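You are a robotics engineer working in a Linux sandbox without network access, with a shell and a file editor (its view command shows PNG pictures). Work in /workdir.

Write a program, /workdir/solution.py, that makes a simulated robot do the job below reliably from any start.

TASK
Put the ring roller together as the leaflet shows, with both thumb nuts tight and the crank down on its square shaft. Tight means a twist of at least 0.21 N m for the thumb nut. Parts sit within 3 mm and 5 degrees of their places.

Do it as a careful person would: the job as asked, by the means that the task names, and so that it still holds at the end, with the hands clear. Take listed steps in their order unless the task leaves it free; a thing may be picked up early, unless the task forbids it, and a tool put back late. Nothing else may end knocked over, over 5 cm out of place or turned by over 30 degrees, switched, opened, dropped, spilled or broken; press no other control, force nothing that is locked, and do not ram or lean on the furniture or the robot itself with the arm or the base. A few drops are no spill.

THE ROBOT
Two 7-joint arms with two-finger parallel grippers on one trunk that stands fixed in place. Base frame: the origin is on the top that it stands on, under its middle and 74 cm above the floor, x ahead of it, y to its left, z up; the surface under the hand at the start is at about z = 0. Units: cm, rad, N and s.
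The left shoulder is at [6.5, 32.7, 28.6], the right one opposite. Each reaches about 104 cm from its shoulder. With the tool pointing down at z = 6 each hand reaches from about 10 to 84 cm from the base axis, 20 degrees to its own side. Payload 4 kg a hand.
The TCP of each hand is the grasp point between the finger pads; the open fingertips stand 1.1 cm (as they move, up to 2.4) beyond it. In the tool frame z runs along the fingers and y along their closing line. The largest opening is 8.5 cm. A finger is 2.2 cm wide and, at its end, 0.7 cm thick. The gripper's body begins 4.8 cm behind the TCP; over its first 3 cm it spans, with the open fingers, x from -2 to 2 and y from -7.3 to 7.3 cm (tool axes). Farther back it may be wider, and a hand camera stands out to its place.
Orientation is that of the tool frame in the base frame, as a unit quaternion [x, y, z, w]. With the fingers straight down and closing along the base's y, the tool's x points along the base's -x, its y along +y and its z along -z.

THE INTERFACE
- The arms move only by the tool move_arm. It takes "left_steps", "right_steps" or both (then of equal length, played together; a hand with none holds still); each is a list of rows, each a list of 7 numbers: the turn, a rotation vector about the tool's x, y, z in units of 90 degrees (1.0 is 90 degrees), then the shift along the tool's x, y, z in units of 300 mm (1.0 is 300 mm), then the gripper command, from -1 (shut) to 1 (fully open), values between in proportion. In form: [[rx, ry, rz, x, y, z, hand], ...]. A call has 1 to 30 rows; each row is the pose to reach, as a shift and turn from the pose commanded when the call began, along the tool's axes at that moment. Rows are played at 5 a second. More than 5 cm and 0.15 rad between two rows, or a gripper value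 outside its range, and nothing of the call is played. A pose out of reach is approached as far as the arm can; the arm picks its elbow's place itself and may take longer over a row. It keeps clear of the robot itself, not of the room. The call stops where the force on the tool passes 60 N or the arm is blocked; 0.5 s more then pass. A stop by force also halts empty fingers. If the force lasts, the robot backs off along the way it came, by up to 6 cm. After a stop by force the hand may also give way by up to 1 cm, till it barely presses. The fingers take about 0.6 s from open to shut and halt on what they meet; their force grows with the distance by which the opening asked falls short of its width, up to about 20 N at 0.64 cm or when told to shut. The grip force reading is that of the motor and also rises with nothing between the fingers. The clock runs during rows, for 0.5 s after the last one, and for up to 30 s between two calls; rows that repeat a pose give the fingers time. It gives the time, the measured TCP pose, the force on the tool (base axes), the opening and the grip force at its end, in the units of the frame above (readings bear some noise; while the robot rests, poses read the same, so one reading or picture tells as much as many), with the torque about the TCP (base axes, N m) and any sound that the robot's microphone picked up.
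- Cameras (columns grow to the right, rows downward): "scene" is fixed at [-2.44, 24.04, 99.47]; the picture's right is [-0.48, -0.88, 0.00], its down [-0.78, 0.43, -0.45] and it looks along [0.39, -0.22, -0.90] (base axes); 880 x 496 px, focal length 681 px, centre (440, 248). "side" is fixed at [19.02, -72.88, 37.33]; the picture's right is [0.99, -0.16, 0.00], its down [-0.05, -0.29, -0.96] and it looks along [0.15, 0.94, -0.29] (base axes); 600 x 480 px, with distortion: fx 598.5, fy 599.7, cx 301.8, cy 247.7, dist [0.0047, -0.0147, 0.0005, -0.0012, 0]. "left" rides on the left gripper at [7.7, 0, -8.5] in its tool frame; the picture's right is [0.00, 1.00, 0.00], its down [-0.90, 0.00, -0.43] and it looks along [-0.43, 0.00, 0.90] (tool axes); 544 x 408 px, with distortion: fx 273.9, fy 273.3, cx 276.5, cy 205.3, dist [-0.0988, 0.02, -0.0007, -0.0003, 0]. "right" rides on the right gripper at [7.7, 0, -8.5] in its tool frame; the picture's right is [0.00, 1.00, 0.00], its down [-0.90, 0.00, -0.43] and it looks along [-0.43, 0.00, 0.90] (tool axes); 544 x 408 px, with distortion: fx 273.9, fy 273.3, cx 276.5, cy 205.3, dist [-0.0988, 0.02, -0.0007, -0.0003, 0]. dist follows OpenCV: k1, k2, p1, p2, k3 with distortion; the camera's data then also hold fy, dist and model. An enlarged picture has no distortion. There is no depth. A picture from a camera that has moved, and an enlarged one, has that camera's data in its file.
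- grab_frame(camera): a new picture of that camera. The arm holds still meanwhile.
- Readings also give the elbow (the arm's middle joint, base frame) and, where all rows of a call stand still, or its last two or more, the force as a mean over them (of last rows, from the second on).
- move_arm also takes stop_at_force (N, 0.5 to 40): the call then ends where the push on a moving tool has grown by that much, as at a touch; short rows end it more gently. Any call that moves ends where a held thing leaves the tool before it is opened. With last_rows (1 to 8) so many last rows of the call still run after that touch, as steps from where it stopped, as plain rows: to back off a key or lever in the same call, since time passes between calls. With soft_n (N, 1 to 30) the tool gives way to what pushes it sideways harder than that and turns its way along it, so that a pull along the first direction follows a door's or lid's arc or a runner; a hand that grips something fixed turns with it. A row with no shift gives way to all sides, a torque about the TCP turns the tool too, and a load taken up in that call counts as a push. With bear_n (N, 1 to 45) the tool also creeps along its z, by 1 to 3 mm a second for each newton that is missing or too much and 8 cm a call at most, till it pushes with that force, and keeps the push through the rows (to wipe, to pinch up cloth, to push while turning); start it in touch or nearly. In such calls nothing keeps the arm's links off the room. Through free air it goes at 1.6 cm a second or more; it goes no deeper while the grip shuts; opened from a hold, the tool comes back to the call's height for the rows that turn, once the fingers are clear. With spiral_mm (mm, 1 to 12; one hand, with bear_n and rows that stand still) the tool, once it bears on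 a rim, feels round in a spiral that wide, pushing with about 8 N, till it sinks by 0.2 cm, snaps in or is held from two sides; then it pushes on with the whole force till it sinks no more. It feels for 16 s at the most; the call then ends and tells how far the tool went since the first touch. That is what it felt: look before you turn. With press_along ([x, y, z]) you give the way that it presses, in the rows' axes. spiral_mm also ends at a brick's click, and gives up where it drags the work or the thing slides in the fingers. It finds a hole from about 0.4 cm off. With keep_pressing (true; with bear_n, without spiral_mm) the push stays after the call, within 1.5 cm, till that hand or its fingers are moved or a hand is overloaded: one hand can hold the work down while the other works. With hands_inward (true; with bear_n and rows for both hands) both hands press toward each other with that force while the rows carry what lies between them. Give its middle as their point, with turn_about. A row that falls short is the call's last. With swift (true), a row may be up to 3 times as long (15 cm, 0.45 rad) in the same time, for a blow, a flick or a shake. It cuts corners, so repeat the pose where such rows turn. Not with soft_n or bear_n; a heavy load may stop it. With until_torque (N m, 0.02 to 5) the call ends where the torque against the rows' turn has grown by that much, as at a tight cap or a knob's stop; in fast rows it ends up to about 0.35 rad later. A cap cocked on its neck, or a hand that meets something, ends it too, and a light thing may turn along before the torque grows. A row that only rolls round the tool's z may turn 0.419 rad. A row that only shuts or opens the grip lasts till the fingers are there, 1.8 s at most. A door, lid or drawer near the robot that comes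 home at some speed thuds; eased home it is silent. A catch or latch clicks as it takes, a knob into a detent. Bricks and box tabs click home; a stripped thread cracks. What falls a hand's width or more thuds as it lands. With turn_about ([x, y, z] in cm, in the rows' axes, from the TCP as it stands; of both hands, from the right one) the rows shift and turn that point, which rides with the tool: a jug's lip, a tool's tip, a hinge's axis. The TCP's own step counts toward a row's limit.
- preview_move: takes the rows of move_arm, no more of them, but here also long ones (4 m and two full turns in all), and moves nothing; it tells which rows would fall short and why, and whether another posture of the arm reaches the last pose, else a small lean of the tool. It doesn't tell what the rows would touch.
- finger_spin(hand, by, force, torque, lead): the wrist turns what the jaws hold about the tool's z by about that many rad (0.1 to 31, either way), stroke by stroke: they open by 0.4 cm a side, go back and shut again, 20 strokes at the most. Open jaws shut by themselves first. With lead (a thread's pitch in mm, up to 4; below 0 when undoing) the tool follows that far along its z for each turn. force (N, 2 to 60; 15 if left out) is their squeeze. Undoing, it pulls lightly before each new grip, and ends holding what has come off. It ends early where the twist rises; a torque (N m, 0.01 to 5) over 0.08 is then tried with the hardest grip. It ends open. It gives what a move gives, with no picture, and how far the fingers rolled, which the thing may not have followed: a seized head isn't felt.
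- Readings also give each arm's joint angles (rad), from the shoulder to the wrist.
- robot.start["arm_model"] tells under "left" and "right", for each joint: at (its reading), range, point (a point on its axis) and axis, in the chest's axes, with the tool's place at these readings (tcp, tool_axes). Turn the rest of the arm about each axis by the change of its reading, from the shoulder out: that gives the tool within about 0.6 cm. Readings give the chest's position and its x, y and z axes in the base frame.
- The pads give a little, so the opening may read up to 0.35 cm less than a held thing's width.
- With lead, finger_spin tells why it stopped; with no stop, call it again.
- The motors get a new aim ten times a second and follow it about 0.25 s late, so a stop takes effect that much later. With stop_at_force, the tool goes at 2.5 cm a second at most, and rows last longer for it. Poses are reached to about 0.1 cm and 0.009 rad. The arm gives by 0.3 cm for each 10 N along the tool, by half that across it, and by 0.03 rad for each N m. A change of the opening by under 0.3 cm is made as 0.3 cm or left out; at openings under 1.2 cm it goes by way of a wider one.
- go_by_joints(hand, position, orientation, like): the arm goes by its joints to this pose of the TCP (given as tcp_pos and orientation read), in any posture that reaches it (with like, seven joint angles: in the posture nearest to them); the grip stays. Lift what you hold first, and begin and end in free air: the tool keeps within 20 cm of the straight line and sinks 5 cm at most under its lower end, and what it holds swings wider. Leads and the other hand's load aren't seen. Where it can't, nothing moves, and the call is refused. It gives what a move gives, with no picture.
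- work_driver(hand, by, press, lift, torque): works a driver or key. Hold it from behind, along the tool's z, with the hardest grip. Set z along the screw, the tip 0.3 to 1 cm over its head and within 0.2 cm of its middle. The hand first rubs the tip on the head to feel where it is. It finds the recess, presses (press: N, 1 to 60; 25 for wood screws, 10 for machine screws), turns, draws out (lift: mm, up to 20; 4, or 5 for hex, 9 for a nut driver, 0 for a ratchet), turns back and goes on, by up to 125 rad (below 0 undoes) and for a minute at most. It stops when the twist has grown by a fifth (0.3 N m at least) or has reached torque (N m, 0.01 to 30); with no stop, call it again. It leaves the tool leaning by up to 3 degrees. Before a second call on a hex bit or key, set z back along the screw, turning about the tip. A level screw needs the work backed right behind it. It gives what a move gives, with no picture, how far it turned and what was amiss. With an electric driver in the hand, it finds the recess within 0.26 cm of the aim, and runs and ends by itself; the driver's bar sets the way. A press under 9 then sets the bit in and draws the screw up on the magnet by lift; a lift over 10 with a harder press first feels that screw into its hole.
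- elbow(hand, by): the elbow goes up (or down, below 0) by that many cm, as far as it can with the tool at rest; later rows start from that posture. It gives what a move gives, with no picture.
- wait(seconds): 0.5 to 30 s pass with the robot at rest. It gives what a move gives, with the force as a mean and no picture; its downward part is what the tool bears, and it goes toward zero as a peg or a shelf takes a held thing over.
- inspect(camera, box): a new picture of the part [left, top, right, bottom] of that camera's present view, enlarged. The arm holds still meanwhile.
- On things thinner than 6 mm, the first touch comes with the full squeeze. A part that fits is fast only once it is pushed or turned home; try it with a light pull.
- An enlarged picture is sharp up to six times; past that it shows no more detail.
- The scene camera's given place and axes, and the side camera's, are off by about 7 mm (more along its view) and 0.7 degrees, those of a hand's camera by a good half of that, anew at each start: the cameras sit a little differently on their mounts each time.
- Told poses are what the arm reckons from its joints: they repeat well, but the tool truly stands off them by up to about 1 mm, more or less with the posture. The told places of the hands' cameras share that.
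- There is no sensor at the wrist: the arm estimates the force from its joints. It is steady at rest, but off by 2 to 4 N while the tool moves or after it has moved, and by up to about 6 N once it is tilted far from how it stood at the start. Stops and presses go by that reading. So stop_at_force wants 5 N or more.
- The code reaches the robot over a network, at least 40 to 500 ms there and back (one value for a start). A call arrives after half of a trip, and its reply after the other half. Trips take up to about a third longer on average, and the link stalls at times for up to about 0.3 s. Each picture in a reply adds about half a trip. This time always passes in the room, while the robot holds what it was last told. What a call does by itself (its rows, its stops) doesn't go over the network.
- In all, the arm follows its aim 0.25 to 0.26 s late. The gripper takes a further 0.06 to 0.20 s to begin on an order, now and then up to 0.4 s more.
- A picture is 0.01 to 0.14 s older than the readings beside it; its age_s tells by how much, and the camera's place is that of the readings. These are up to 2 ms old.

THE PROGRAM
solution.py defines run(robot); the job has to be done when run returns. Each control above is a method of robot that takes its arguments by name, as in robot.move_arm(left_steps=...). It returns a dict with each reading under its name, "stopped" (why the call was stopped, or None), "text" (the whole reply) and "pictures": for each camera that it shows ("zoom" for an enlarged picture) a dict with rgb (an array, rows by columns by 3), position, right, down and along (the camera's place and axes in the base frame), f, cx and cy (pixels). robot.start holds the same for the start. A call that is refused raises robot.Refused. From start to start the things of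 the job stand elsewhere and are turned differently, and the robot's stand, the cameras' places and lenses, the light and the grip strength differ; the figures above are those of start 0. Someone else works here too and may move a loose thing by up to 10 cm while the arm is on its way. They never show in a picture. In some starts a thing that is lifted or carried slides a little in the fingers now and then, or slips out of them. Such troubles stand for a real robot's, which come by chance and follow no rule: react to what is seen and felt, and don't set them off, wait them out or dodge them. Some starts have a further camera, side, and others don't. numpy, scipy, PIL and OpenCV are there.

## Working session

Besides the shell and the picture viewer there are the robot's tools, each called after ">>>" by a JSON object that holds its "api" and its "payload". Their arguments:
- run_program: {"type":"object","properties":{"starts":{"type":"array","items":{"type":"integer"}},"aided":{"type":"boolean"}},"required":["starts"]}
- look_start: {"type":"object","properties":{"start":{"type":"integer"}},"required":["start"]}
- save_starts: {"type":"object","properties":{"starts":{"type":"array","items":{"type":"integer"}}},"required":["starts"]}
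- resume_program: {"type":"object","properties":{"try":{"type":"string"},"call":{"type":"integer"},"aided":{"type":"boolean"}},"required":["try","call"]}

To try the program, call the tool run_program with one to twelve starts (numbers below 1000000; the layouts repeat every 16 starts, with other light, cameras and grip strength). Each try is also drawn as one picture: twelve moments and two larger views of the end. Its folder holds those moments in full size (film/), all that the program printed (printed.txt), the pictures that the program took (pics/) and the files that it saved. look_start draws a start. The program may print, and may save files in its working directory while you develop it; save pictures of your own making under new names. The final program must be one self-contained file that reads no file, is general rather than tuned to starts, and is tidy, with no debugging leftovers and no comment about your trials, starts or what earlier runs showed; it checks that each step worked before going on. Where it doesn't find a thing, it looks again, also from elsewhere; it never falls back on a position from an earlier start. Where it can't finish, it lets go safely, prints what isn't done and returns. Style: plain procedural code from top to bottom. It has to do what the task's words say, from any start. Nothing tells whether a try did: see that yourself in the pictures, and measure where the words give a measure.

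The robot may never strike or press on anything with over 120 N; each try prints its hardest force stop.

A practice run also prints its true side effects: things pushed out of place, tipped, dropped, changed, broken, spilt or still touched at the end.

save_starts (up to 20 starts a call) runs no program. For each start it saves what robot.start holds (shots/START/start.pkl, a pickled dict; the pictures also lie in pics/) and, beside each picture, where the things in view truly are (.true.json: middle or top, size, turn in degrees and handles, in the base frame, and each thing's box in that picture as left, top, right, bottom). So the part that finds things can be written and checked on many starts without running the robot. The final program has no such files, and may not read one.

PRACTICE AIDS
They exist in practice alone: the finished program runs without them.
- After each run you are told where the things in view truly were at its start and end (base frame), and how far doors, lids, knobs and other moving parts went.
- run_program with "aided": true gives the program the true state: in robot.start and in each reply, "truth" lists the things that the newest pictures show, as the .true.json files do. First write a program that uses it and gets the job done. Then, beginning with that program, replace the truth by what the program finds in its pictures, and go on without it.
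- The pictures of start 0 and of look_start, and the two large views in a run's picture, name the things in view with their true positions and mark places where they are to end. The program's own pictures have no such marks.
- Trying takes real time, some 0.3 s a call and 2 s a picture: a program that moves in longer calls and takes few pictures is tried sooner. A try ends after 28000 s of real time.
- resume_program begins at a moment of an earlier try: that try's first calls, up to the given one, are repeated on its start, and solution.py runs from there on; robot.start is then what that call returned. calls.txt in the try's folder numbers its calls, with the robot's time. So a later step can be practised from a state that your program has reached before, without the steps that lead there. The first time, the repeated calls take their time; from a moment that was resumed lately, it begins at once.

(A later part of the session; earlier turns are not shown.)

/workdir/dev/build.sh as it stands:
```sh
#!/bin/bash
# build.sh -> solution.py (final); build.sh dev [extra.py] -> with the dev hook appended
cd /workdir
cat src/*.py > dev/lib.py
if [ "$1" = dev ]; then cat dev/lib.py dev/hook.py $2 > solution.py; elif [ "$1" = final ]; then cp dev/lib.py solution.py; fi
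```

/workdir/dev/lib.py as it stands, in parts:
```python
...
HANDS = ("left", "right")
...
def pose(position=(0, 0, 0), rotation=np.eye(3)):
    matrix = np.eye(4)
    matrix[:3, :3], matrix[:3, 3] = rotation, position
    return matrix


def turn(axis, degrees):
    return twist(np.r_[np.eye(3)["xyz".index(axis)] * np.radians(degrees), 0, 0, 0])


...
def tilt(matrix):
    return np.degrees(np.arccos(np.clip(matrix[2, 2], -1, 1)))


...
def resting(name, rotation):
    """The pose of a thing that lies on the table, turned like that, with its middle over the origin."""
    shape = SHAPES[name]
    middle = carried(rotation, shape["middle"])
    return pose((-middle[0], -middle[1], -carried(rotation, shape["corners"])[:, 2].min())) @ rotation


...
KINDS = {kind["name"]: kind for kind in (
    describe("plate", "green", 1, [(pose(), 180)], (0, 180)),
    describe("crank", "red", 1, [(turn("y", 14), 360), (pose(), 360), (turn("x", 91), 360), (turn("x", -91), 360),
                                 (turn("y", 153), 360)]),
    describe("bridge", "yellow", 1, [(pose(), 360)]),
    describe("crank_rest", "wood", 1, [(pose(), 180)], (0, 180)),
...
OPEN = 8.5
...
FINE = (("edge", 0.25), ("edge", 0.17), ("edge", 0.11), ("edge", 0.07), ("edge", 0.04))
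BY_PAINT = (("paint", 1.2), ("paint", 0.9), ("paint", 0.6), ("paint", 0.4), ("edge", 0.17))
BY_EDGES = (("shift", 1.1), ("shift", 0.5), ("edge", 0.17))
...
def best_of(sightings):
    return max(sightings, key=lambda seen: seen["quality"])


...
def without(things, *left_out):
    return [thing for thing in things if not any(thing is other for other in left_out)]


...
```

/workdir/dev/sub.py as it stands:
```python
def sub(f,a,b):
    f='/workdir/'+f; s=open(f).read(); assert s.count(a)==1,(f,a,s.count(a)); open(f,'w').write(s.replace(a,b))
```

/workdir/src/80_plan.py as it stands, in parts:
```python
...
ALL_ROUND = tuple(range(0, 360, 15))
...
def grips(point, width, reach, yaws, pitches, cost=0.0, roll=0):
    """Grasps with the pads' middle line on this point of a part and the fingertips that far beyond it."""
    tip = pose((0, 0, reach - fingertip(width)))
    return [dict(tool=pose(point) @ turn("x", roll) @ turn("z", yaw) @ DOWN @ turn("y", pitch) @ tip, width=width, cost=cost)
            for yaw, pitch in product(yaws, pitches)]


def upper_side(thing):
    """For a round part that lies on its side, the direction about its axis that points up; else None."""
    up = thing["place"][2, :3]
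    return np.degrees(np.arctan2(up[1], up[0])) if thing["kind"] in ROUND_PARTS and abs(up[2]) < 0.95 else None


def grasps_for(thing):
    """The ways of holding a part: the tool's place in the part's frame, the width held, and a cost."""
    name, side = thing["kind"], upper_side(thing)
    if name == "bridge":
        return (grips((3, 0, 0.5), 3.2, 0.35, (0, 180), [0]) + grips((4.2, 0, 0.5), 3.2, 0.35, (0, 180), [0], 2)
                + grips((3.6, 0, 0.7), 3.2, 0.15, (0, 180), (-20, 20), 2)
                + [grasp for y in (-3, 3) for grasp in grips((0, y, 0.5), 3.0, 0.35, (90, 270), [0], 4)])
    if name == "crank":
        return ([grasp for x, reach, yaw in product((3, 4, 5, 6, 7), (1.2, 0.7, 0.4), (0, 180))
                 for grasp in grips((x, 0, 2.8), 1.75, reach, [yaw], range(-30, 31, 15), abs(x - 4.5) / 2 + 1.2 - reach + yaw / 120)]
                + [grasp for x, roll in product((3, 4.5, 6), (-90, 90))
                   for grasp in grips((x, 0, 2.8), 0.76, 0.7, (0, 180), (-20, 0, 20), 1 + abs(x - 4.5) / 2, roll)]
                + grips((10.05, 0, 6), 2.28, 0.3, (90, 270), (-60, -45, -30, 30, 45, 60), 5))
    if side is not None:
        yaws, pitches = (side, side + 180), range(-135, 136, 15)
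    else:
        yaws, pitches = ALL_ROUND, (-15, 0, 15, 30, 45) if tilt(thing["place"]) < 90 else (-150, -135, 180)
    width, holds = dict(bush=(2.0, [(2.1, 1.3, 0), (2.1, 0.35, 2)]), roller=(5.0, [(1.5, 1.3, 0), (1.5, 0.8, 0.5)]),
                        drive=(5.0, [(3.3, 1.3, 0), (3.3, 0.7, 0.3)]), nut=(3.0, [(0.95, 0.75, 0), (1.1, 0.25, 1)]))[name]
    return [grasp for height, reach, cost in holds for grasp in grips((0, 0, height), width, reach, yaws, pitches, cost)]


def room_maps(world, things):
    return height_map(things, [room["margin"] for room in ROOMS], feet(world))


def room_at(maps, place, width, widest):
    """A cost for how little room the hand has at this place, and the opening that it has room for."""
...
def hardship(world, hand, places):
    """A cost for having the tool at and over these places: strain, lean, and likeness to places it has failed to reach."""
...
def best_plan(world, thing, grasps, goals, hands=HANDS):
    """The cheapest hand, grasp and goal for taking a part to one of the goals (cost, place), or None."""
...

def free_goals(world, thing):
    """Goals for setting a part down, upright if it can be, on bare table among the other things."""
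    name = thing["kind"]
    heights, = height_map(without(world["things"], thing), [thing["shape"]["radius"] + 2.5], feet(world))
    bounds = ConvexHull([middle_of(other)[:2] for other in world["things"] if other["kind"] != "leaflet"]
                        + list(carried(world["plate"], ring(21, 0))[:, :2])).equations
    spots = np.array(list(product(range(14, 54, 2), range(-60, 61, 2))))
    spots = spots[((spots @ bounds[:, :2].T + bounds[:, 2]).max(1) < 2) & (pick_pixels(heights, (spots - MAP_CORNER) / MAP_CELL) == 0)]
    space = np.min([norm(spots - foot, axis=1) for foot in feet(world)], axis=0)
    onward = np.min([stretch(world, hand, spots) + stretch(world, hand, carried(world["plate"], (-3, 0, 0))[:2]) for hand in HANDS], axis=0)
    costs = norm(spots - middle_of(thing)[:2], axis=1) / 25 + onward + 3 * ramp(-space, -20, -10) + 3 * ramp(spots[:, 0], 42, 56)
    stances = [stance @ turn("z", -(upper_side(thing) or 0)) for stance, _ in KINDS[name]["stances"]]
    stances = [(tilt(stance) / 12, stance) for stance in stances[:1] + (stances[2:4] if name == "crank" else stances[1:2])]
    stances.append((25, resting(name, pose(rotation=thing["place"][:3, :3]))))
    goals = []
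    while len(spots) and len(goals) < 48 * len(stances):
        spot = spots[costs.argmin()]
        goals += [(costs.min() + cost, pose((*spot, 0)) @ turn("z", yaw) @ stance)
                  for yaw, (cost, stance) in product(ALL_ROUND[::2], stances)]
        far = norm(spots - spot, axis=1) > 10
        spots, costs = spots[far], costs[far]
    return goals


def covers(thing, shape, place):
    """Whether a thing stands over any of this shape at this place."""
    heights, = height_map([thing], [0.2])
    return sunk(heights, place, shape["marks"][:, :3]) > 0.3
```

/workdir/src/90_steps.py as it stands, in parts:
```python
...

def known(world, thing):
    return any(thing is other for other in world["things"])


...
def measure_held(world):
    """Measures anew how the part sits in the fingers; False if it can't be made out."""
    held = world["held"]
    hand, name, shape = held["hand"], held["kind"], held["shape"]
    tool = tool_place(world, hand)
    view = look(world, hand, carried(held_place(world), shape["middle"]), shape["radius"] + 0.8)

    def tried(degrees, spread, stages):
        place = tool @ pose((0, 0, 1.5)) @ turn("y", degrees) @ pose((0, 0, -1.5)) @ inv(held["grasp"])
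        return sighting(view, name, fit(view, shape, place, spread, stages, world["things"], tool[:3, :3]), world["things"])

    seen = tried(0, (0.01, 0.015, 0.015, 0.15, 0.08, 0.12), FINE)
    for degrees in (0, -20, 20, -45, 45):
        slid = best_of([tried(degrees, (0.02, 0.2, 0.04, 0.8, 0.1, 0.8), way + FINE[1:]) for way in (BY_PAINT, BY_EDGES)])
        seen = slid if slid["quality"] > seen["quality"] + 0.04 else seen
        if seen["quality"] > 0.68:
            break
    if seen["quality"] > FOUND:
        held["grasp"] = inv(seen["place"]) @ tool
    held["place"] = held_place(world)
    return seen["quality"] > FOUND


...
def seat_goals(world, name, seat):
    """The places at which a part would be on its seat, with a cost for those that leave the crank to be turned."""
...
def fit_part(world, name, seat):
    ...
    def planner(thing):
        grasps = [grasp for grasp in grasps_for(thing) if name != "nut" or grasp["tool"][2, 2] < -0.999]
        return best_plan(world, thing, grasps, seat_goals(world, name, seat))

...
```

View /workdir/v/a.png

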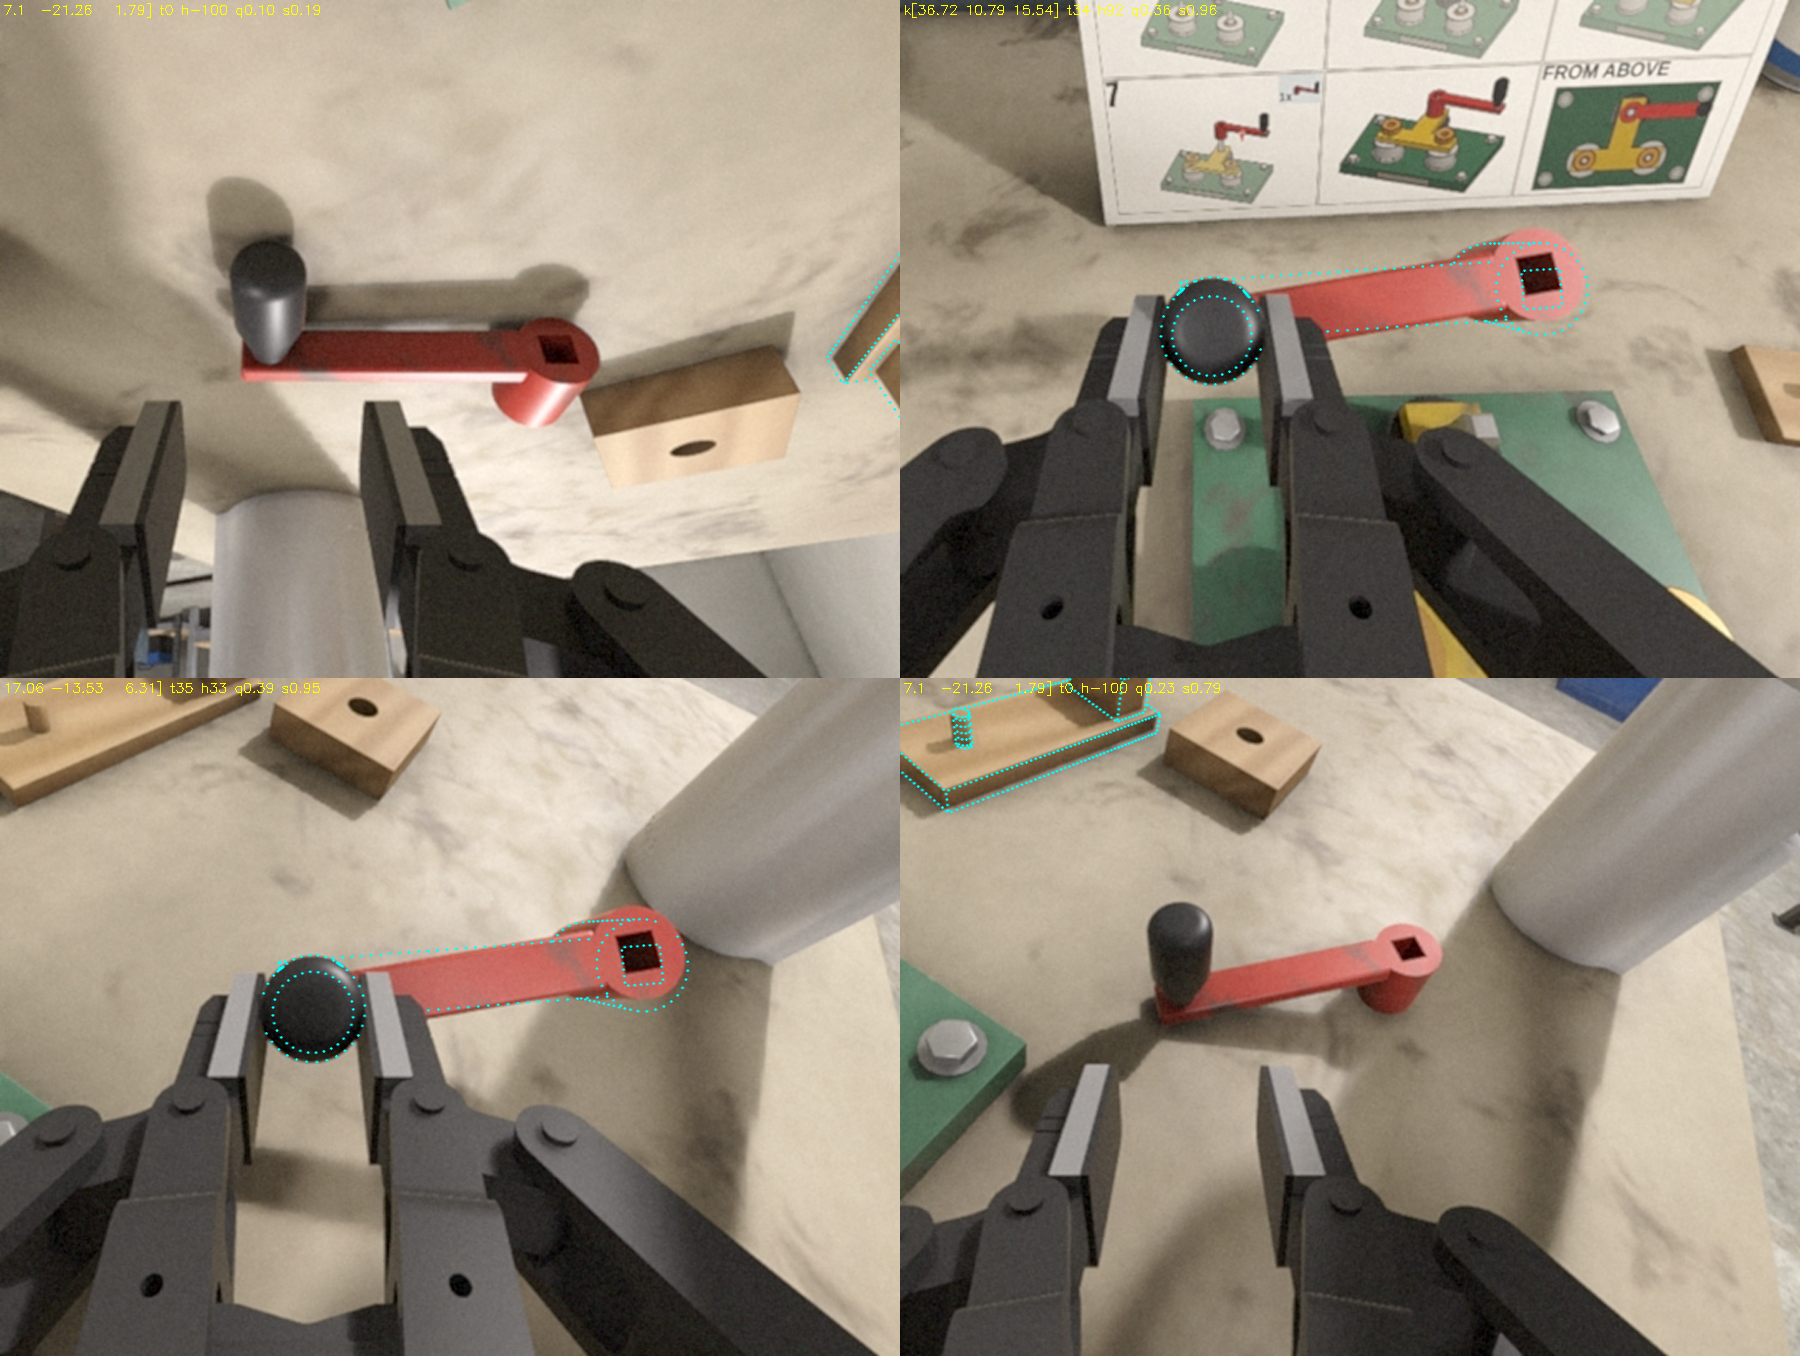

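```bash
cd /workdir && python - <<'EOF'
import sys; sys.path.insert(0,'dev')
from sub import sub
sub('src/90_steps.py','''    for degrees in (0, -20, 20, -45, 45):
        slid = best_of([tried(degrees, (0.02, 0.2, 0.04, 0.8, 0.1, 0.8), way + FINE[1:]) for way in (BY_PAINT, BY_EDGES)])
''','''    for spread, degrees in product((PIVOTED, WRENCHED), (0, -20, 20, -45, 45)):
        slid = best_of([tried(degrees, spread, way + FINE[1:]) for way in (BY_PAINT, BY_EDGES)])
''')
sub('src/90_steps.py','''def known(world, thing):''','''AS_TAKEN = (0.01, 0.015, 0.015, 0.15, 0.08, 0.12)
PIVOTED = (0.02, 0.2, 0.04, 0.8, 0.1, 0.8)
WRENCHED = (0.15, 0.2, 0.15, 1.0, 0.15, 1.0)


def known(world, thing):''')
sub('src/90_steps.py','tried(0, (0.01, 0.015, 0.015, 0.15, 0.08, 0.12), FINE)','tried(0, AS_TAKEN, FINE)')
sub('src/90_steps.py','''        return best_plan(world, thing, grasps, seat_goals(world, name, seat))''',
'''        lying_crank = name == "crank" and tilt(thing["place"]) > 45
        return None if lying_crank else best_plan(world, thing, grasps, seat_goals(world, name, seat))''')
sub('src/80_plan.py','''                + grips((10.05, 0, 6), 2.28, 0.3, (90, 270), (-60, -45, -30, 30, 45, 60), 5))''',
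'''                + [grasp for reach in (1.2, 0.35)
                   for grasp in grips((10.05, 0, 6), 2.28, reach, (90, 270), (-60, -45, -30, 30, 45, 60), 6.2 - reach)])''')
sub('src/80_plan.py','''def free_goals(world, thing):''','''def stance_costs(world, thing, stance, moves):
    """A cost for leaving a part in this stance after each of these moves, higher the harder it then is to stand it up."""
    if tilt(stance) < 45:
        return np.zeros(len(moves))
    maps, costs = room_maps(world, without(world["things"], thing)), [np.full(len(moves), 20)]
    for grasp in grasps_for(dict(thing, place=stance)):
        if max(grasp["tool"][2, 2], (stance @ grasp["tool"])[2, 2]) < -0.65:
            tools = moves @ stance @ grasp["tool"]
            rooms = [room_at(maps, tool, grasp["width"], OPEN)[0] for tool in tools]
            costs += [hardship(world, hand, tools) + rooms for hand in HANDS]
    return 15 + np.min(costs, axis=0)


def free_goals(world, thing):''')
s=open('src/80_plan.py').read()
i=s.index('    stances = [stance @ turn("z", -(upper_side');j=s.index('def covers(')
s=s[:i]+'''    moves = []
    while len(spots) and len(moves) < 48:
        spot = spots[costs.argmin()]
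        moves += [(costs.min(), pose((*spot, 0)) @ turn("z", yaw)) for yaw in ALL_ROUND[::2]]
        far = norm(spots - spot, axis=1) > 10
        spots, costs = spots[far], costs[far]
    if not moves:
        return []
    costs, moves = map(np.array, zip(*moves))
    stances = [stance @ turn("z", -(upper_side(thing) or 0)) for stance, _ in KINDS[name]["stances"]]
    stances = [(0, stance) for stance in stances[:1] + (stances[2:4] if name == "crank" else stances[1:2])]
    stances.append((12, resting(name, pose(rotation=thing["place"][:3, :3]))))
    return [goal for extra, stance in stances
            for goal in zip(extra + costs + stance_costs(world, thing, stance, moves), moves @ stance)]


'''+s[j:]
open('src/80_plan.py','w').write(s)
EOF
dev/build.sh lib; cd dev;  (python t_logic.py 0 6 5 15 > /tmp/a.txt 2>&1 & python t_logic.py 13 7 8 14 12 > /tmp/b.txt 2>&1; wait; cat /tmp/a.txt /tmp/b.txt)
```

```text
0 cpu 8 rows 670 bush/l c3.7 t15/15 o2.0 | bush/l c3.1 t0/0 o2.0 | roller/r c0.2 t0/0 o2.0 | roller/r c0.3 t0/0 o2.0 | drive[18 -2]/l c30.8 t0/0 o2.0 ASIDE[ 32 -14] t90 | drive[ 28 -14]/l c9.1 t45/45 o2.0 yaw-150 | bridge/l c1.4 t0/0 o2.0 | nut/l c2.9 t0/0 o2.0 | nut/r c0.8 t0/0 o2.0 | crank[ 42 -18]/r c9.0 t30/30 o2.0 w2.3 yaw-60 | crank/r c0.7 t0/0 o2.0 w1.8 yaw-90 | turn True []
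6 cpu 12 rows 856 bush/r c0.8 t0/0 o2.0 | bush/r c0.8 t0/0 o2.0 | roller/r c2.4 t15/15 o2.0 | roller/r c0.3 t0/0 o2.0 | drive/l c0.7 t0/0 o2.0 yaw-90 | bridge/l c0.6 t0/0 o2.0 | nut[33 36]/l c4.5 t0/0 o2.0 | nut/r c3.1 t15/15 o2.0 ASIDE[38 28] t0 | nut/r c1.0 t0/0 o2.0 | crank[ 42 -11]/l c21.4 t1/1 o0.9 w0.8 ASIDE[ 25 -20] t91 | crank[ 20 -16]/r c12.4 t46/47 o2.0 w2.3 ASIDE[ 15 -19] t14 | crank/l c2.3 t1/15 o2.0 w1.8 yaw-90 | turn True []
5 cpu 8 rows 626 bush/r c2.2 t0/0 o2.0 | bush/r c2.1 t0/0 o2.0 | roller[11 45]/r c6.8 t30/30 o0.9 | roller/r c1.8 t0/0 o2.0 | drive/r c0.8 t0/0 o2.0 yaw180 | bridge/r c2.6 t0/0 o2.0 | nut[28 51]/l c5.4 t0/0 o2.0 | nut[27 42]/l c4.7 t15/15 o2.0 ASIDE[20  4] t0 | nut/r c1.2 t0/0 o2.0 | crank[35 23]/l c9.1 t29/30 o2.0 w2.3 yaw-90 | turn True []
15 cpu 7 rows 748 bush/r c3.3 t0/0 o2.0 | bush/r c2.2 t0/0 o2.0 | roller/l c2.2 t15/15 o2.0 | roller/l c2.2 t0/0 o2.0 | drive[ 31 -30]/r c7.9 t45/45 o2.0 yaw150 | crank/r c2.0 t5/1 o2.0 w1.8 ASIDE[ 8 14] t14 | bridge/l c1.6 t0/0 o2.0 | nut[26 50]/l c6.3 t0/0 o2.0 | nut/l c0.9 t0/0 o2.0 | crank/r c1.5 t1/15 o2.0 w1.8 yaw-120 | crank/r c0.5 t0/0 o2.0 w1.8 yaw-90 | turn True []
13 cpu 12 rows 794 bush/l c2.2 t0/0 o2.0 | bush/l c3.6 t15/15 o2.0 | roller/l c1.4 t0/0 o2.0 | roller/r c1.0 t0/0 o2.0 | drive/l c0.5 t0/0 o2.0 yaw-90 | bridge/l c0.4 t0/0 o2.0 | nut/r c1.9 t0/0 o2.0 | nut/r c1.1 t0/0 o2.0 | crank[ 42 -15]/r c22.8 t4/1 o0.9 w0.8 ASIDE[37 12] t91 | crank[38 18]/l c11.9 t46/47 o2.0 w2.3 ASIDE[33 21] t14 | crank/r c1.4 t14/0 o2.0 w1.8 yaw-90 | turn True []
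7 cpu 5 rows 726 bush/l c2.2 t0/0 o2.0 | bush/l c3.9 t15/15 o2.0 | roller/l c0.9 t0/0 o2.0 | roller/l c1.3 t0/0 o2.0 | drive[ 28 -42]/r c9.2 t45/45 o2.0 yaw135 | bridge/l c0.7 t0/0 o2.0 | nut/r c0.8 t0/0 o2.0 | nut/r c0.9 t0/0 o2.0 | crank/l c1.2 t13/0 o2.0 w1.8 yaw-135 | crank/r c1.6 t0/0 o2.0 w1.8 yaw-90 | turn True []
8 cpu 5 rows 682 bush/r c1.1 t0/0 o2.0 | bush/l c3.8 t15/15 o2.0 | roller/r c0.1 t0/0 o2.0 | roller/l c0.5 t0/0 o2.0 | drive/r c0.6 t0/0 o2.0 yaw0 | bridge/l c0.2 t0/0 o2.0 | nut/l c1.5 t0/0 o2.0 | nut/r c2.7 t0/0 o1.4 | crank[39 -6]/r c8.6 t33/30 o2.0 w2.3 yaw-90 | turn True []
14 cpu 8 rows 718 bush[ 38 -53]/l c7.8 t45/45 o2.0 | bush/l c0.9 t0/0 o2.0 | roller/l c4.0 t30/30 o2.0 | roller/r c3.4 t15/15 o2.0 | drive/l c2.1 t15/15 o2.0 yaw180 | bridge/l c0.9 t0/0 o2.0 | nut[ 13 -56]/r c4.5 t15/15 o2.0 ASIDE[ 30 -24] t0 | nut/r c3.3 t15/15 o2.0 ASIDE[ 34 -20] t0 | nut/l c0.8 t0/0 o2.0 | nut/l c0.8 t0/0 o2.0 | crank[ 50 -26]/r c7.0 t27/15 o2.0 w1.8 yaw-90 | turn True []
12 cpu 8 rows 662 bush/r c0.9 t0/0 o2.0 | bush/r c1.5 t0/0 o2.0 | roller/r c0.2 t0/0 o2.0 | roller/r c1.3 t0/0 o2.0 | drive/r c2.1 t15/15 o2.0 yaw0 | crank[ 17 -20]/l c5.6 t11/14 o2.0 w1.8 ASIDE[29 25] t14 | bridge/l c0.2 t0/0 o2.0 | nut/r c0.1 t0/0 o2.0 | nut/r c3.8 t15/15 o2.0 ASIDE[14 14] t0 | nut/r c0.2 t0/0 o2.0 | crank/r c1.4 t1/15 o2.0 w1.8 yaw-90 | turn True []
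```

```bash
cd /workdir && echo '{}' > dev/cfg.json && dev/build.sh dev
```

```text
(no output)
```

>>> {"api": "run_program", "payload": {"starts": [65,71,75,79], "aided": true}}

```text
start 65: the program ran to its end; ended at 628 s after 300 calls; force stops 0; side effects: none; picture: runs/015_start65/film.png
truly, at the start (base frame, cm): bronze bush middle [12.6, 25.6, 1.8], turned -37.0 degrees; grooved roller middle [44.8, -0.6, 1.5], turned -71.0 degrees; bronze bush middle [39.5, 17.1, 1.8], turned -179.0 degrees; grooved roller middle [16.7, 9.9, 1.5], turned -127.0 degrees; knurled drive roller middle [16.2, -7.5, 4.5], turned -45.0 degrees; bridge plate middle [18.8, -24.8, 0.5], turned -66.0 degrees; crank middle [38.2, -18.7, 3.0], turned 153.0 degrees; thumb nut middle [45.8, 20.8, 0.8], turned -92.0 degrees; thumb nut middle [34.3, 14.6, 0.8], turned 94.0 degrees; leaflet middle [62.8, -3.3, 13.3], turned -90.0 degrees; crank rest middle [35.7, -26.2, 1.8], turned -96.0 degrees
truly, at the end (base frame, cm): bronze bush middle [28.2, 0.5, 3.8], turned -38.0 degrees; grooved roller middle [28.2, 0.5, 3.8], turned -67.0 degrees; bronze bush middle [28.2, -8.4, 3.8], turned -163.0 degrees; grooved roller middle [28.3, -8.4, 3.8], turned -128.0 degrees; knurled drive roller middle [34.6, -4.0, 5.0], turned -1.0 degrees; bridge plate middle [31.5, -4.0, 6.0], turned -90.0 degrees; crank middle [34.6, -9.1, 10.3], turned -91.0 degrees; thumb nut middle [28.2, 0.5, 7.2], turned -67.0 degrees; thumb nut middle [28.2, -8.5, 7.2], turned 145.0 degrees; roller rest middle [27.5, -39.0, 1.1], turned -90.0 degrees
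step 0 bush call 77 clock 188.4
step 1 bush call 93 clock 213.4
step 2 roller call 108 clock 235.1
step 3 roller call 123 clock 255.7
step 4 drive call 138 clock 277.0
step 5 bridge call 155 clock 305.7
step 6 nut call 170 clock 326.6
step 7 nut call 225 clock 449.4
step 8 crank call 282 clock 595.5
The ring roller is put together.
clock 627.9 real 2030

start 71: the program ran to its end; ended at 594 s after 258 calls; force stops 0; side effects: none; picture: runs/015_start71/film.png
truly, at the start (base frame, cm): bronze bush middle [14.3, -19.3, 1.8], turned 149.0 degrees; grooved roller middle [18.9, -0.5, 1.5], turned -84.0 degrees; bronze bush middle [29.9, 36.0, 1.8], turned -167.0 degrees; grooved roller middle [40.6, 28.7, 1.5], turned 138.0 degrees; knurled drive roller middle [27.5, -41.7, 2.5], turned -82.0 degrees; bridge plate middle [27.6, -23.0, 0.5], turned 137.0 degrees; crank middle [25.9, -30.6, 2.9], turned -165.0 degrees; thumb nut middle [17.1, 8.4, 0.8], turned 20.0 degrees; thumb nut middle [23.2, 11.1, 0.8], turned -58.0 degrees; leaflet middle [58.5, -1.7, 13.3], turned -78.0 degrees; crank rest middle [40.5, -27.5, 1.8], turned -90.0 degrees; grease tin middle [67.0, -46.0, 4.3], turned -102.0 degrees; roller rest middle [17.0, -41.5, 1.1], turned -82.0 degrees
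truly, at the end (base frame, cm): bronze bush middle [28.2, -8.5, 3.8], turned 163.0 degrees; grooved roller middle [28.2, 0.5, 3.8], turned -75.0 degrees; bronze bush middle [28.2, 0.5, 3.8], turned 146.0 degrees; grooved roller middle [28.1, -8.6, 3.8], turned 44.0 degrees; knurled drive roller middle [34.6, -4.0, 5.0], turned 90.0 degrees; bridge plate middle [31.5, -4.0, 6.0], turned -90.0 degrees; crank middle [34.7, -9.1, 10.3], turned -90.0 degrees; thumb nut middle [28.2, -8.5, 7.2], turned 101.0 degrees; thumb nut middle [28.2, 0.5, 7.2], turned 12.0 degrees; roller rest middle [17.0, -41.5, 1.1], turned -82.0 degrees
step 0 bush call 30 clock 70.5
step 1 bush call 46 clock 101.7
step 2 roller call 61 clock 127.4
step 3 roller call 76 clock 150.8
step 4 drive call 91 clock 178.2
step 5 bridge call 108 clock 215.6
step 6 nut call 126 clock 254.8
step 7 nut call 183 clock 406.2
step 8 crank call 238 clock 549.2
The ring roller is put together.
clock 593.7 real 1971

start 75: the program ran to its end; ended at 505 s after 251 calls; force stops 0; side effects: none; picture: runs/015_start75/film.png
truly, at the start (base frame, cm): bronze bush middle [11.6, 26.4, 1.8], turned 102.0 degrees; grooved roller middle [9.4, 48.1, 1.5], turned 73.0 degrees; bronze bush middle [44.9, 20.3, 1.8], turned -54.0 degrees; grooved roller middle [32.2, 50.9, 1.5], turned 17.0 degrees; knurled drive roller middle [31.1, 7.0, 4.5], turned 18.0 degrees; bridge plate middle [16.0, 5.3, 0.5], turned 67.0 degrees; crank middle [44.5, 3.2, 3.6], turned 59.0 degrees; thumb nut middle [23.7, 63.5, 0.8], turned -105.0 degrees; thumb nut middle [46.1, 25.8, 0.8], turned -101.0 degrees; crank rest middle [42.5, 0.7, 1.8], turned -85.0 degrees; roller rest middle [27.5, -9.0, 1.1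], turned -90.0 degrees; leaflet middle [64.4, 28.6, 13.3], turned -87.0 degrees; rolled steel ring middle [63.9, 72.9, 2.4], turned -79.0 degrees
truly, at the end (base frame, cm): bronze bush middle [28.2, 21.5, 3.8], turned 102.0 degrees; grooved roller middle [28.3, 21.6, 3.8], turned 72.0 degrees; bronze bush middle [28.2, 30.5, 3.8], turned -53.0 degrees; grooved roller middle [28.2, 30.4, 3.8], turned -14.0 degrees; knurled drive roller middle [34.6, 26.0, 5.0], turned 0.0 degrees; bridge plate middle [31.5, 26.1, 6.0], turned -90.0 degrees; crank middle [34.6, 21.0, 10.5], turned -90.0 degrees; thumb nut middle [28.2, 21.5, 7.2], turned -38.0 degrees; thumb nut middle [28.2, 30.5, 7.2], turned 10.0 degrees
step 0 bush call 27 clock 51.0
step 1 bush call 42 clock 82.8
step 2 roller call 57 clock 104.7
step 3 roller call 73 clock 131.3
step 4 drive call 90 clock 164.0
step 5 bridge call 105 clock 183.0
step 6 nut call 120 clock 207.1
step 7 nut call 175 clock 335.9
step 8 crank call 232 clock 470.3
The ring roller is put together.
clock 504.5 real 1647

start 79: the program ran to its end; ended at 736 s after 315 calls; force stops 0; side effects: none; picture: runs/015_start79/film.png
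truly, at the start (base frame, cm): bronze bush middle [36.1, 30.6, 1.8], turned 102.0 degrees; grooved roller middle [55.1, 43.8, 1.5], turned 4.0 degrees; bronze bush middle [22.2, 28.8, 1.8], turned 29.0 degrees; grooved roller middle [43.0, 38.4, 1.5], turned 148.0 degrees; knurled drive roller middle [30.7, -30.5, 2.5], turned 14.0 degrees; bridge plate middle [17.1, -4.0, 0.5], turned 114.0 degrees; crank middle [22.4, -1.0, 3.5], turned -12.0 degrees; thumb nut middle [26.0, 50.4, 0.8], turned 82.0 degrees; thumb nut middle [46.2, 12.3, 0.8], turned 60.0 degrees; crank rest middle [40.5, -7.5, 1.8], turned -90.0 degrees; roller rest middle [27.5, -21.2, 1.1], turned -76.0 degrees; leaflet middle [61.3, 16.2, 13.3], turned -86.0 degrees; rolled steel ring middle [63.9, 62.9, 2.4], turned -79.0 degrees; rolled steel ring middle [64.0, 63.0, 0.8], turned -90.0 degrees
truly, at the end (base frame, cm): bronze bush middle [28.2, 20.5, 3.8], turned 148.0 degrees; grooved roller middle [28.2, 11.6, 3.8], turned -101.0 degrees; bronze bush middle [28.2, 11.6, 3.8], turned -44.0 degrees; grooved roller middle [28.3, 20.5, 3.8], turned 104.0 degrees; knurled drive roller middle [34.6, 16.0, 5.0], turned -180.0 degrees; bridge plate middle [31.5, 16.0, 6.0], turned -90.0 degrees; crank middle [34.6, 10.9, 10.3], turned -90.0 degrees; thumb nut middle [28.2, 20.5, 7.2], turned 122.0 degrees; thumb nut middle [28.2, 11.5, 7.2], turned 126.0 degrees
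step 0 bush call 35 clock 65.8
step 1 bush call 50 clock 87.3
step 2 roller call 65 clock 105.9
step 3 roller call 81 clock 131.4
step 4 drive call 96 clock 154.0
step 5 bridge call 113 clock 187.5
step 6 nut call 154 clock 293.9
step 7 nut call 209 clock 431.4
step 8 crank call 265 clock 640.0
The ring roller is put together.
clock 736.0 real 2643
```

```bash
cd /workdir && dev/odd 015_start65 015_start71 015_start75 015_start79 | cut -c1-220
```

```text
=========== 015_start65
[ 150.0] #61 mv right 22  p [21.46, -62.01, 32.82] F [-1.1, 3.3, 2.0] Mz 0.11 q [-3.1 -0.4 -1.5  1.7 -0.4  1.5  0.5]  right hand out of reach, approached as far as the arm can: row 22 (row 2
[ 155.6] #62 go_by_joints right 0 {'hand': 'right', 'position': [20.0032, -63.9976, 32.5], 'like': [-1.14660191889113, 0.08043020523495303, 0.0, 1.7173080224286834, -5.544642377032145e-17, 1
[ 188.4] S0 bush
[ 213.4] S1 bush
[ 231.2] #102 mv right 2 {'saf': 10} p [28.11, -8.47, 5.25] F [-1.0, 1.4, 2.1] Mz -0.05 q [ 0.4  0.6 -0.6  2.2  0.8  0.5 -1.3] STOP2 touch
[ 235.1] S2 roller
[ 255.7] S3 roller
[ 273.3] #132 mv right 2 {'saf': 10} p [28.23, -8.41, 4.56] F [-1.1, 0.9, -0.9] Mz 0.2 q [ 0.4  0.6 -0.6  2.2  0.8  0.5 -1.3] STOP2 touch
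[ 277.0] S4 drive
[ 301.9] #149 mv left 1 {'saf': 10} p [34.37, -3.97, 5.15] F [1.7, 0.4, -3.8] Mz -0.26 q [ 0.6  0.8 -0.5  1.8  0.6  0.8 -1.4] STOP1 touch
[ 305.7] S5 bridge
[ 326.6] S6 nut
[ 341.3] #179 mv left 1 {'saf': 10} p [27.98, 0.72, 10.19] F [0.9, -0.2, -0.8] Mz -0.04 q [ 0.4  0.6 -0.8  2.   0.6  0.8 -0.8] STOP1 touch
[ 447.1] #221 finger_spin left 0 {'hand': 'left', 'by': 13, 'lead': 1.5, 'torque': 0.33} p [28.1, 0.58, 9.0] F [1.2, -0.2, -0.8] Mz -0.17 q [ 0.8  0.5 -0.3  2.   0.2  0.7  1.8] the twist at 
[ 449.4] S7 nut
[ 593.1] #278 finger_spin right 0 {'hand': 'right', 'by': 13, 'lead': 1.5, 'torque': 0.33} p [28.25, -8.47, 8.89] F [-1.3, 0.9, 0.0] Mz -0.13 q [ 1.1  0.4  0.3  2.2 -0.3  0.6 -1.5] the twist
[ 595.5] S8 crank
=========== 015_start71
[  70.5] S0 bush
[ 101.7] S1 bush
[ 127.4] S2 roller
[ 150.8] S3 roller
[ 178.2] S4 drive
[ 215.6] S5 bridge
[ 254.8] S6 nut
[ 403.2] #179 finger_spin right 0 {'hand': 'right', 'by': 13, 'lead': 1.5, 'torque': 0.33} p [28.19, 0.52, 9.1] F [-0.5, 1.1, 1.5] Mz -0.09 q [ 1.2  0.5  0.2  2.  -0.2  0.7 -1.9] the twist a
[ 406.2] S7 nut
[ 546.1] #234 finger_spin right 0 {'hand': 'right', 'by': 13, 'lead': 1.5, 'torque': 0.33} p [28.22, -8.49, 9.15] F [0.4, 1.9, 0.1] Mz -0.01 q [ 1.1  0.4  0.4  2.2 -0.3  0.6 -1.7] the twist 
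[ 549.2] S8 crank
=========== 015_start75
[  51.0] S0 bush
[  82.8] S1 bush
[ 104.7] S2 roller
[ 131.3] S3 roller
[ 164.0] S4 drive
[ 183.0] S5 bridge
[ 207.1] S6 nut
[ 333.5] #171 finger_spin right 0 {'hand': 'right', 'by': 13, 'lead': 1.5, 'torque': 0.33} p [28.21, 30.51, 9.09] F [0.0, -0.4, 1.4] Mz -0.01 q [ 1.1  1.1 -0.4  0.8  0.4  1.3 -1. ] the twist
[ 335.9] S7 nut
[ 467.5] #228 finger_spin left 0 {'hand': 'left', 'by': 13, 'lead': 1.5, 'torque': 0.33} p [28.19, 21.53, 9.17] F [-2.0, -0.1, -1.8] Mz -0.14 q [ 0.3  0.3 -0.2  2.4  0.1  0.4  0.8] the twist
[ 470.3] S8 crank
=========== 015_start79
[  65.8] S0 bush
[  87.3] S1 bush
[ 105.9] S2 roller
[ 131.4] S3 roller
[ 154.0] S4 drive
[ 187.5] S5 bridge
[ 191.8]   <pick> False
[ 191.8]   <set_aside> True
[ 212.1] #119 go_by_joints right 0 {'hand': 'right', 'position': [20.0132, -64.0076, 32.5], 'like': [-1.14660191889113, 0.08037619542619412, 0.0, 1.7170415664929806, 1.5254318169604757e-18, 
[ 220.0]   <best_plan> None
[ 220.0]   <pick> False
[ 255.7]   <set_aside> True
[ 293.9] S6 nut
[ 429.3] #205 finger_spin left 0 {'hand': 'left', 'by': 13, 'lead': 1.5, 'torque': 0.33} p [28.28, 20.58, 9.13] F [0.0, -0.9, 0.2] Mz -0.07 q [-0.   0.4 -0.6  2.4  0.5  0.5  1.8] the twist a
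[ 431.4] S7 nut
[ 613.0] #260 finger_spin left 0 {'hand': 'left', 'by': 13, 'lead': 1.5, 'torque': 0.33} p [28.22, 11.58, 8.91] F [-0.5, -0.5, 0.4] Mz -0.07 q [ 0.1  0.6 -1.   2.2  0.8  0.7  2.2]  fingers r
[ 637.0] #261 finger_spin left 0 {'hand': 'left', 'by': 13, 'lead': 1.5, 'torque': 0.33} p [28.17, 11.49, 8.88] F [-0.5, -0.3, -0.1] Mz 0.02 q [ 0.4  0.4 -0.4  2.2  0.4  0.5  0.6] the twist 
[ 640.0] S8 crank
[ 663.8] #274 mv right 16  p [15.81, 13.8, 9.03] F [0.7, -1.0, 0.0] Mz -0.07 q [ 0.9  0.8 -0.8  1.6  0.7  1.   1. ] STOP3 the held thing left the tool; the commanded pose is now the 
[ 667.5]   <lower_onto_seat> False
[ 670.4]   <confirm> (False, 'crank[32.67 11.54  9.91] t4 h-111 q0.21 s0.95')
```

```bash
cd /workdir && dev/lg 015_start65 '#1 ' 'STEP 0' 190 | grep -v 'mv ' | cut -c1-330 | head -40; echo; grep -n '<settle>' runs/015_start65/log.txt | head -60 | grep -i -e roller | cut -c1-140
```

```text
[  15.9]   <find_leaflet> leaflet[62.55 -3.74 13.3 ] t0 h-1 q22.60 s0.00
[  15.9]   <search> ['plate[31.1  -4.25  2.52] t0 h-0 q0.79 s1.00']
[  57.3]   <calibrate> (True, array([31.07, -3.92,  0.  ]), np.float64(-0.03772770374472888), {'scene': array([ 0.11, -0.16, -0.24,  0.03, -0.22, -0.94]), 'right': array([ 0.1 , -0.44,  0.24
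[  57.3]   <search> ['crank[ 38.06 -18.71   3.05] t24 h153 q0.67 s1.00', 'roller[44.66 -0.58  1.5 ] t0 h-2 q0.73 s0.85']
[  57.3]   <search> ['bridge[ 18.63 -24.73   0.5 ] t0 h24 q0.78 s1.00', 'roller_rest[ 27.34 -38.96   1.09] t0 h90 q0.77 s1.00', 'drive[16.12 -7.45  4.45] t0 h45 q0.84 s0.85']
[  57.3]   <search> ['bush[39.42 17.2   1.75] t0 h0 q0.83 s1.00', 'nut[34.21 14.69  0.75] t0 h-1 q0.84 s1.00', 'nut[45.65 20.85  0.75] t0 h1 q0.85 s0.58']
[  57.3]   <search> ['bush[12.45 25.75  1.75] t0 h2 q0.84 s1.00', 'roller[16.58  9.96  1.5 ] t0 h-2 q0.76 s1.00']
[  90.3]   <search> ['roller[16.41  9.84  1.5 ] t0 h1 q0.65 s1.00']
[ 132.7]   <search> ['crank_rest[ 35.73 -26.21   1.78] t0 h-96 q0.53 s0.94']
[ 155.6] #62 go_by_joints right 0 {'hand': 'right', 'position': [20.0032, -63.9976, 32.5], 'like': [-1.14660191889113, 0.08043020523495303, 0.0, 1.7173080224286834, -5.544642377032145e-17, 1
[ 188.4]   <survey> ['plate[31.07 -3.92  3.73] t0 h-0 q0.79 s1.00', 'crank[ 38.06 -18.71   3.05] t24 h153 q0.67 s1.00', 'roller[44.66 -0.58  1.5 ] t0 h-2 q0.73 s0.85', 'bridge[ 18.63 -24.73 
[ 188.4] === STEP 0 bush after call 77

30:[  57.3]   <settle> explain roller[44.66 -0.58  1.5 ] t0 h-2 q0.73 s0.85
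35:[  57.3]   <settle> explain roller_rest[ 27.34 -38.96   1.09] t0 h-0 q0.77 s1.00
36:[  57.3]   <settle> explain roller_rest[ 27.34 -38.96   1.09] t0 h90 q0.77 s1.00
37:[  57.3]   <settle> explain roller[16.59 -7.49  1.5 ] t0 h2 q0.56 s0.82
55:[  57.3]   <settle> explain roller[16.58  9.96  1.5 ] t0 h-2 q0.76 s1.00
75:[  80.6]   <settle> explain roller_rest[24.96 70.05  1.1 ] t0 h0 q0.55 s0.40
76:[  80.6]   <settle> explain roller_rest[24.87 70.05  1.1 ] t0 h90 q0.54 s0.41
79:[  80.6]   <settle> explain roller_rest[25.15 70.05  1.1 ] t0 h0 q0.55 s0.44
80:[  80.6]   <settle> explain roller_rest[24.99 70.05  1.1 ] t0 h90 q0.55 s0.45
87:[  90.3]   <settle> explain roller[16.41  9.83  1.5 ] t0 h-4 q0.58 s0.43
90:[  90.3]   <settle> explain roller[27.17  2.21  4.49] t90 h-24 q0.43 s0.40
97:[  90.3]   <settle> explain roller[16.41  9.84  1.5 ] t0 h1 q0.65 s1.00
213:[ 238.4]   <settle> notice roller[44.7  -0.65  1.49] t0 h-4 q0.79 s1.00
245:[ 259.1]   <settle> notice roller[16.63  9.88  1.5 ] t0 h1 q0.78 s1.00
```

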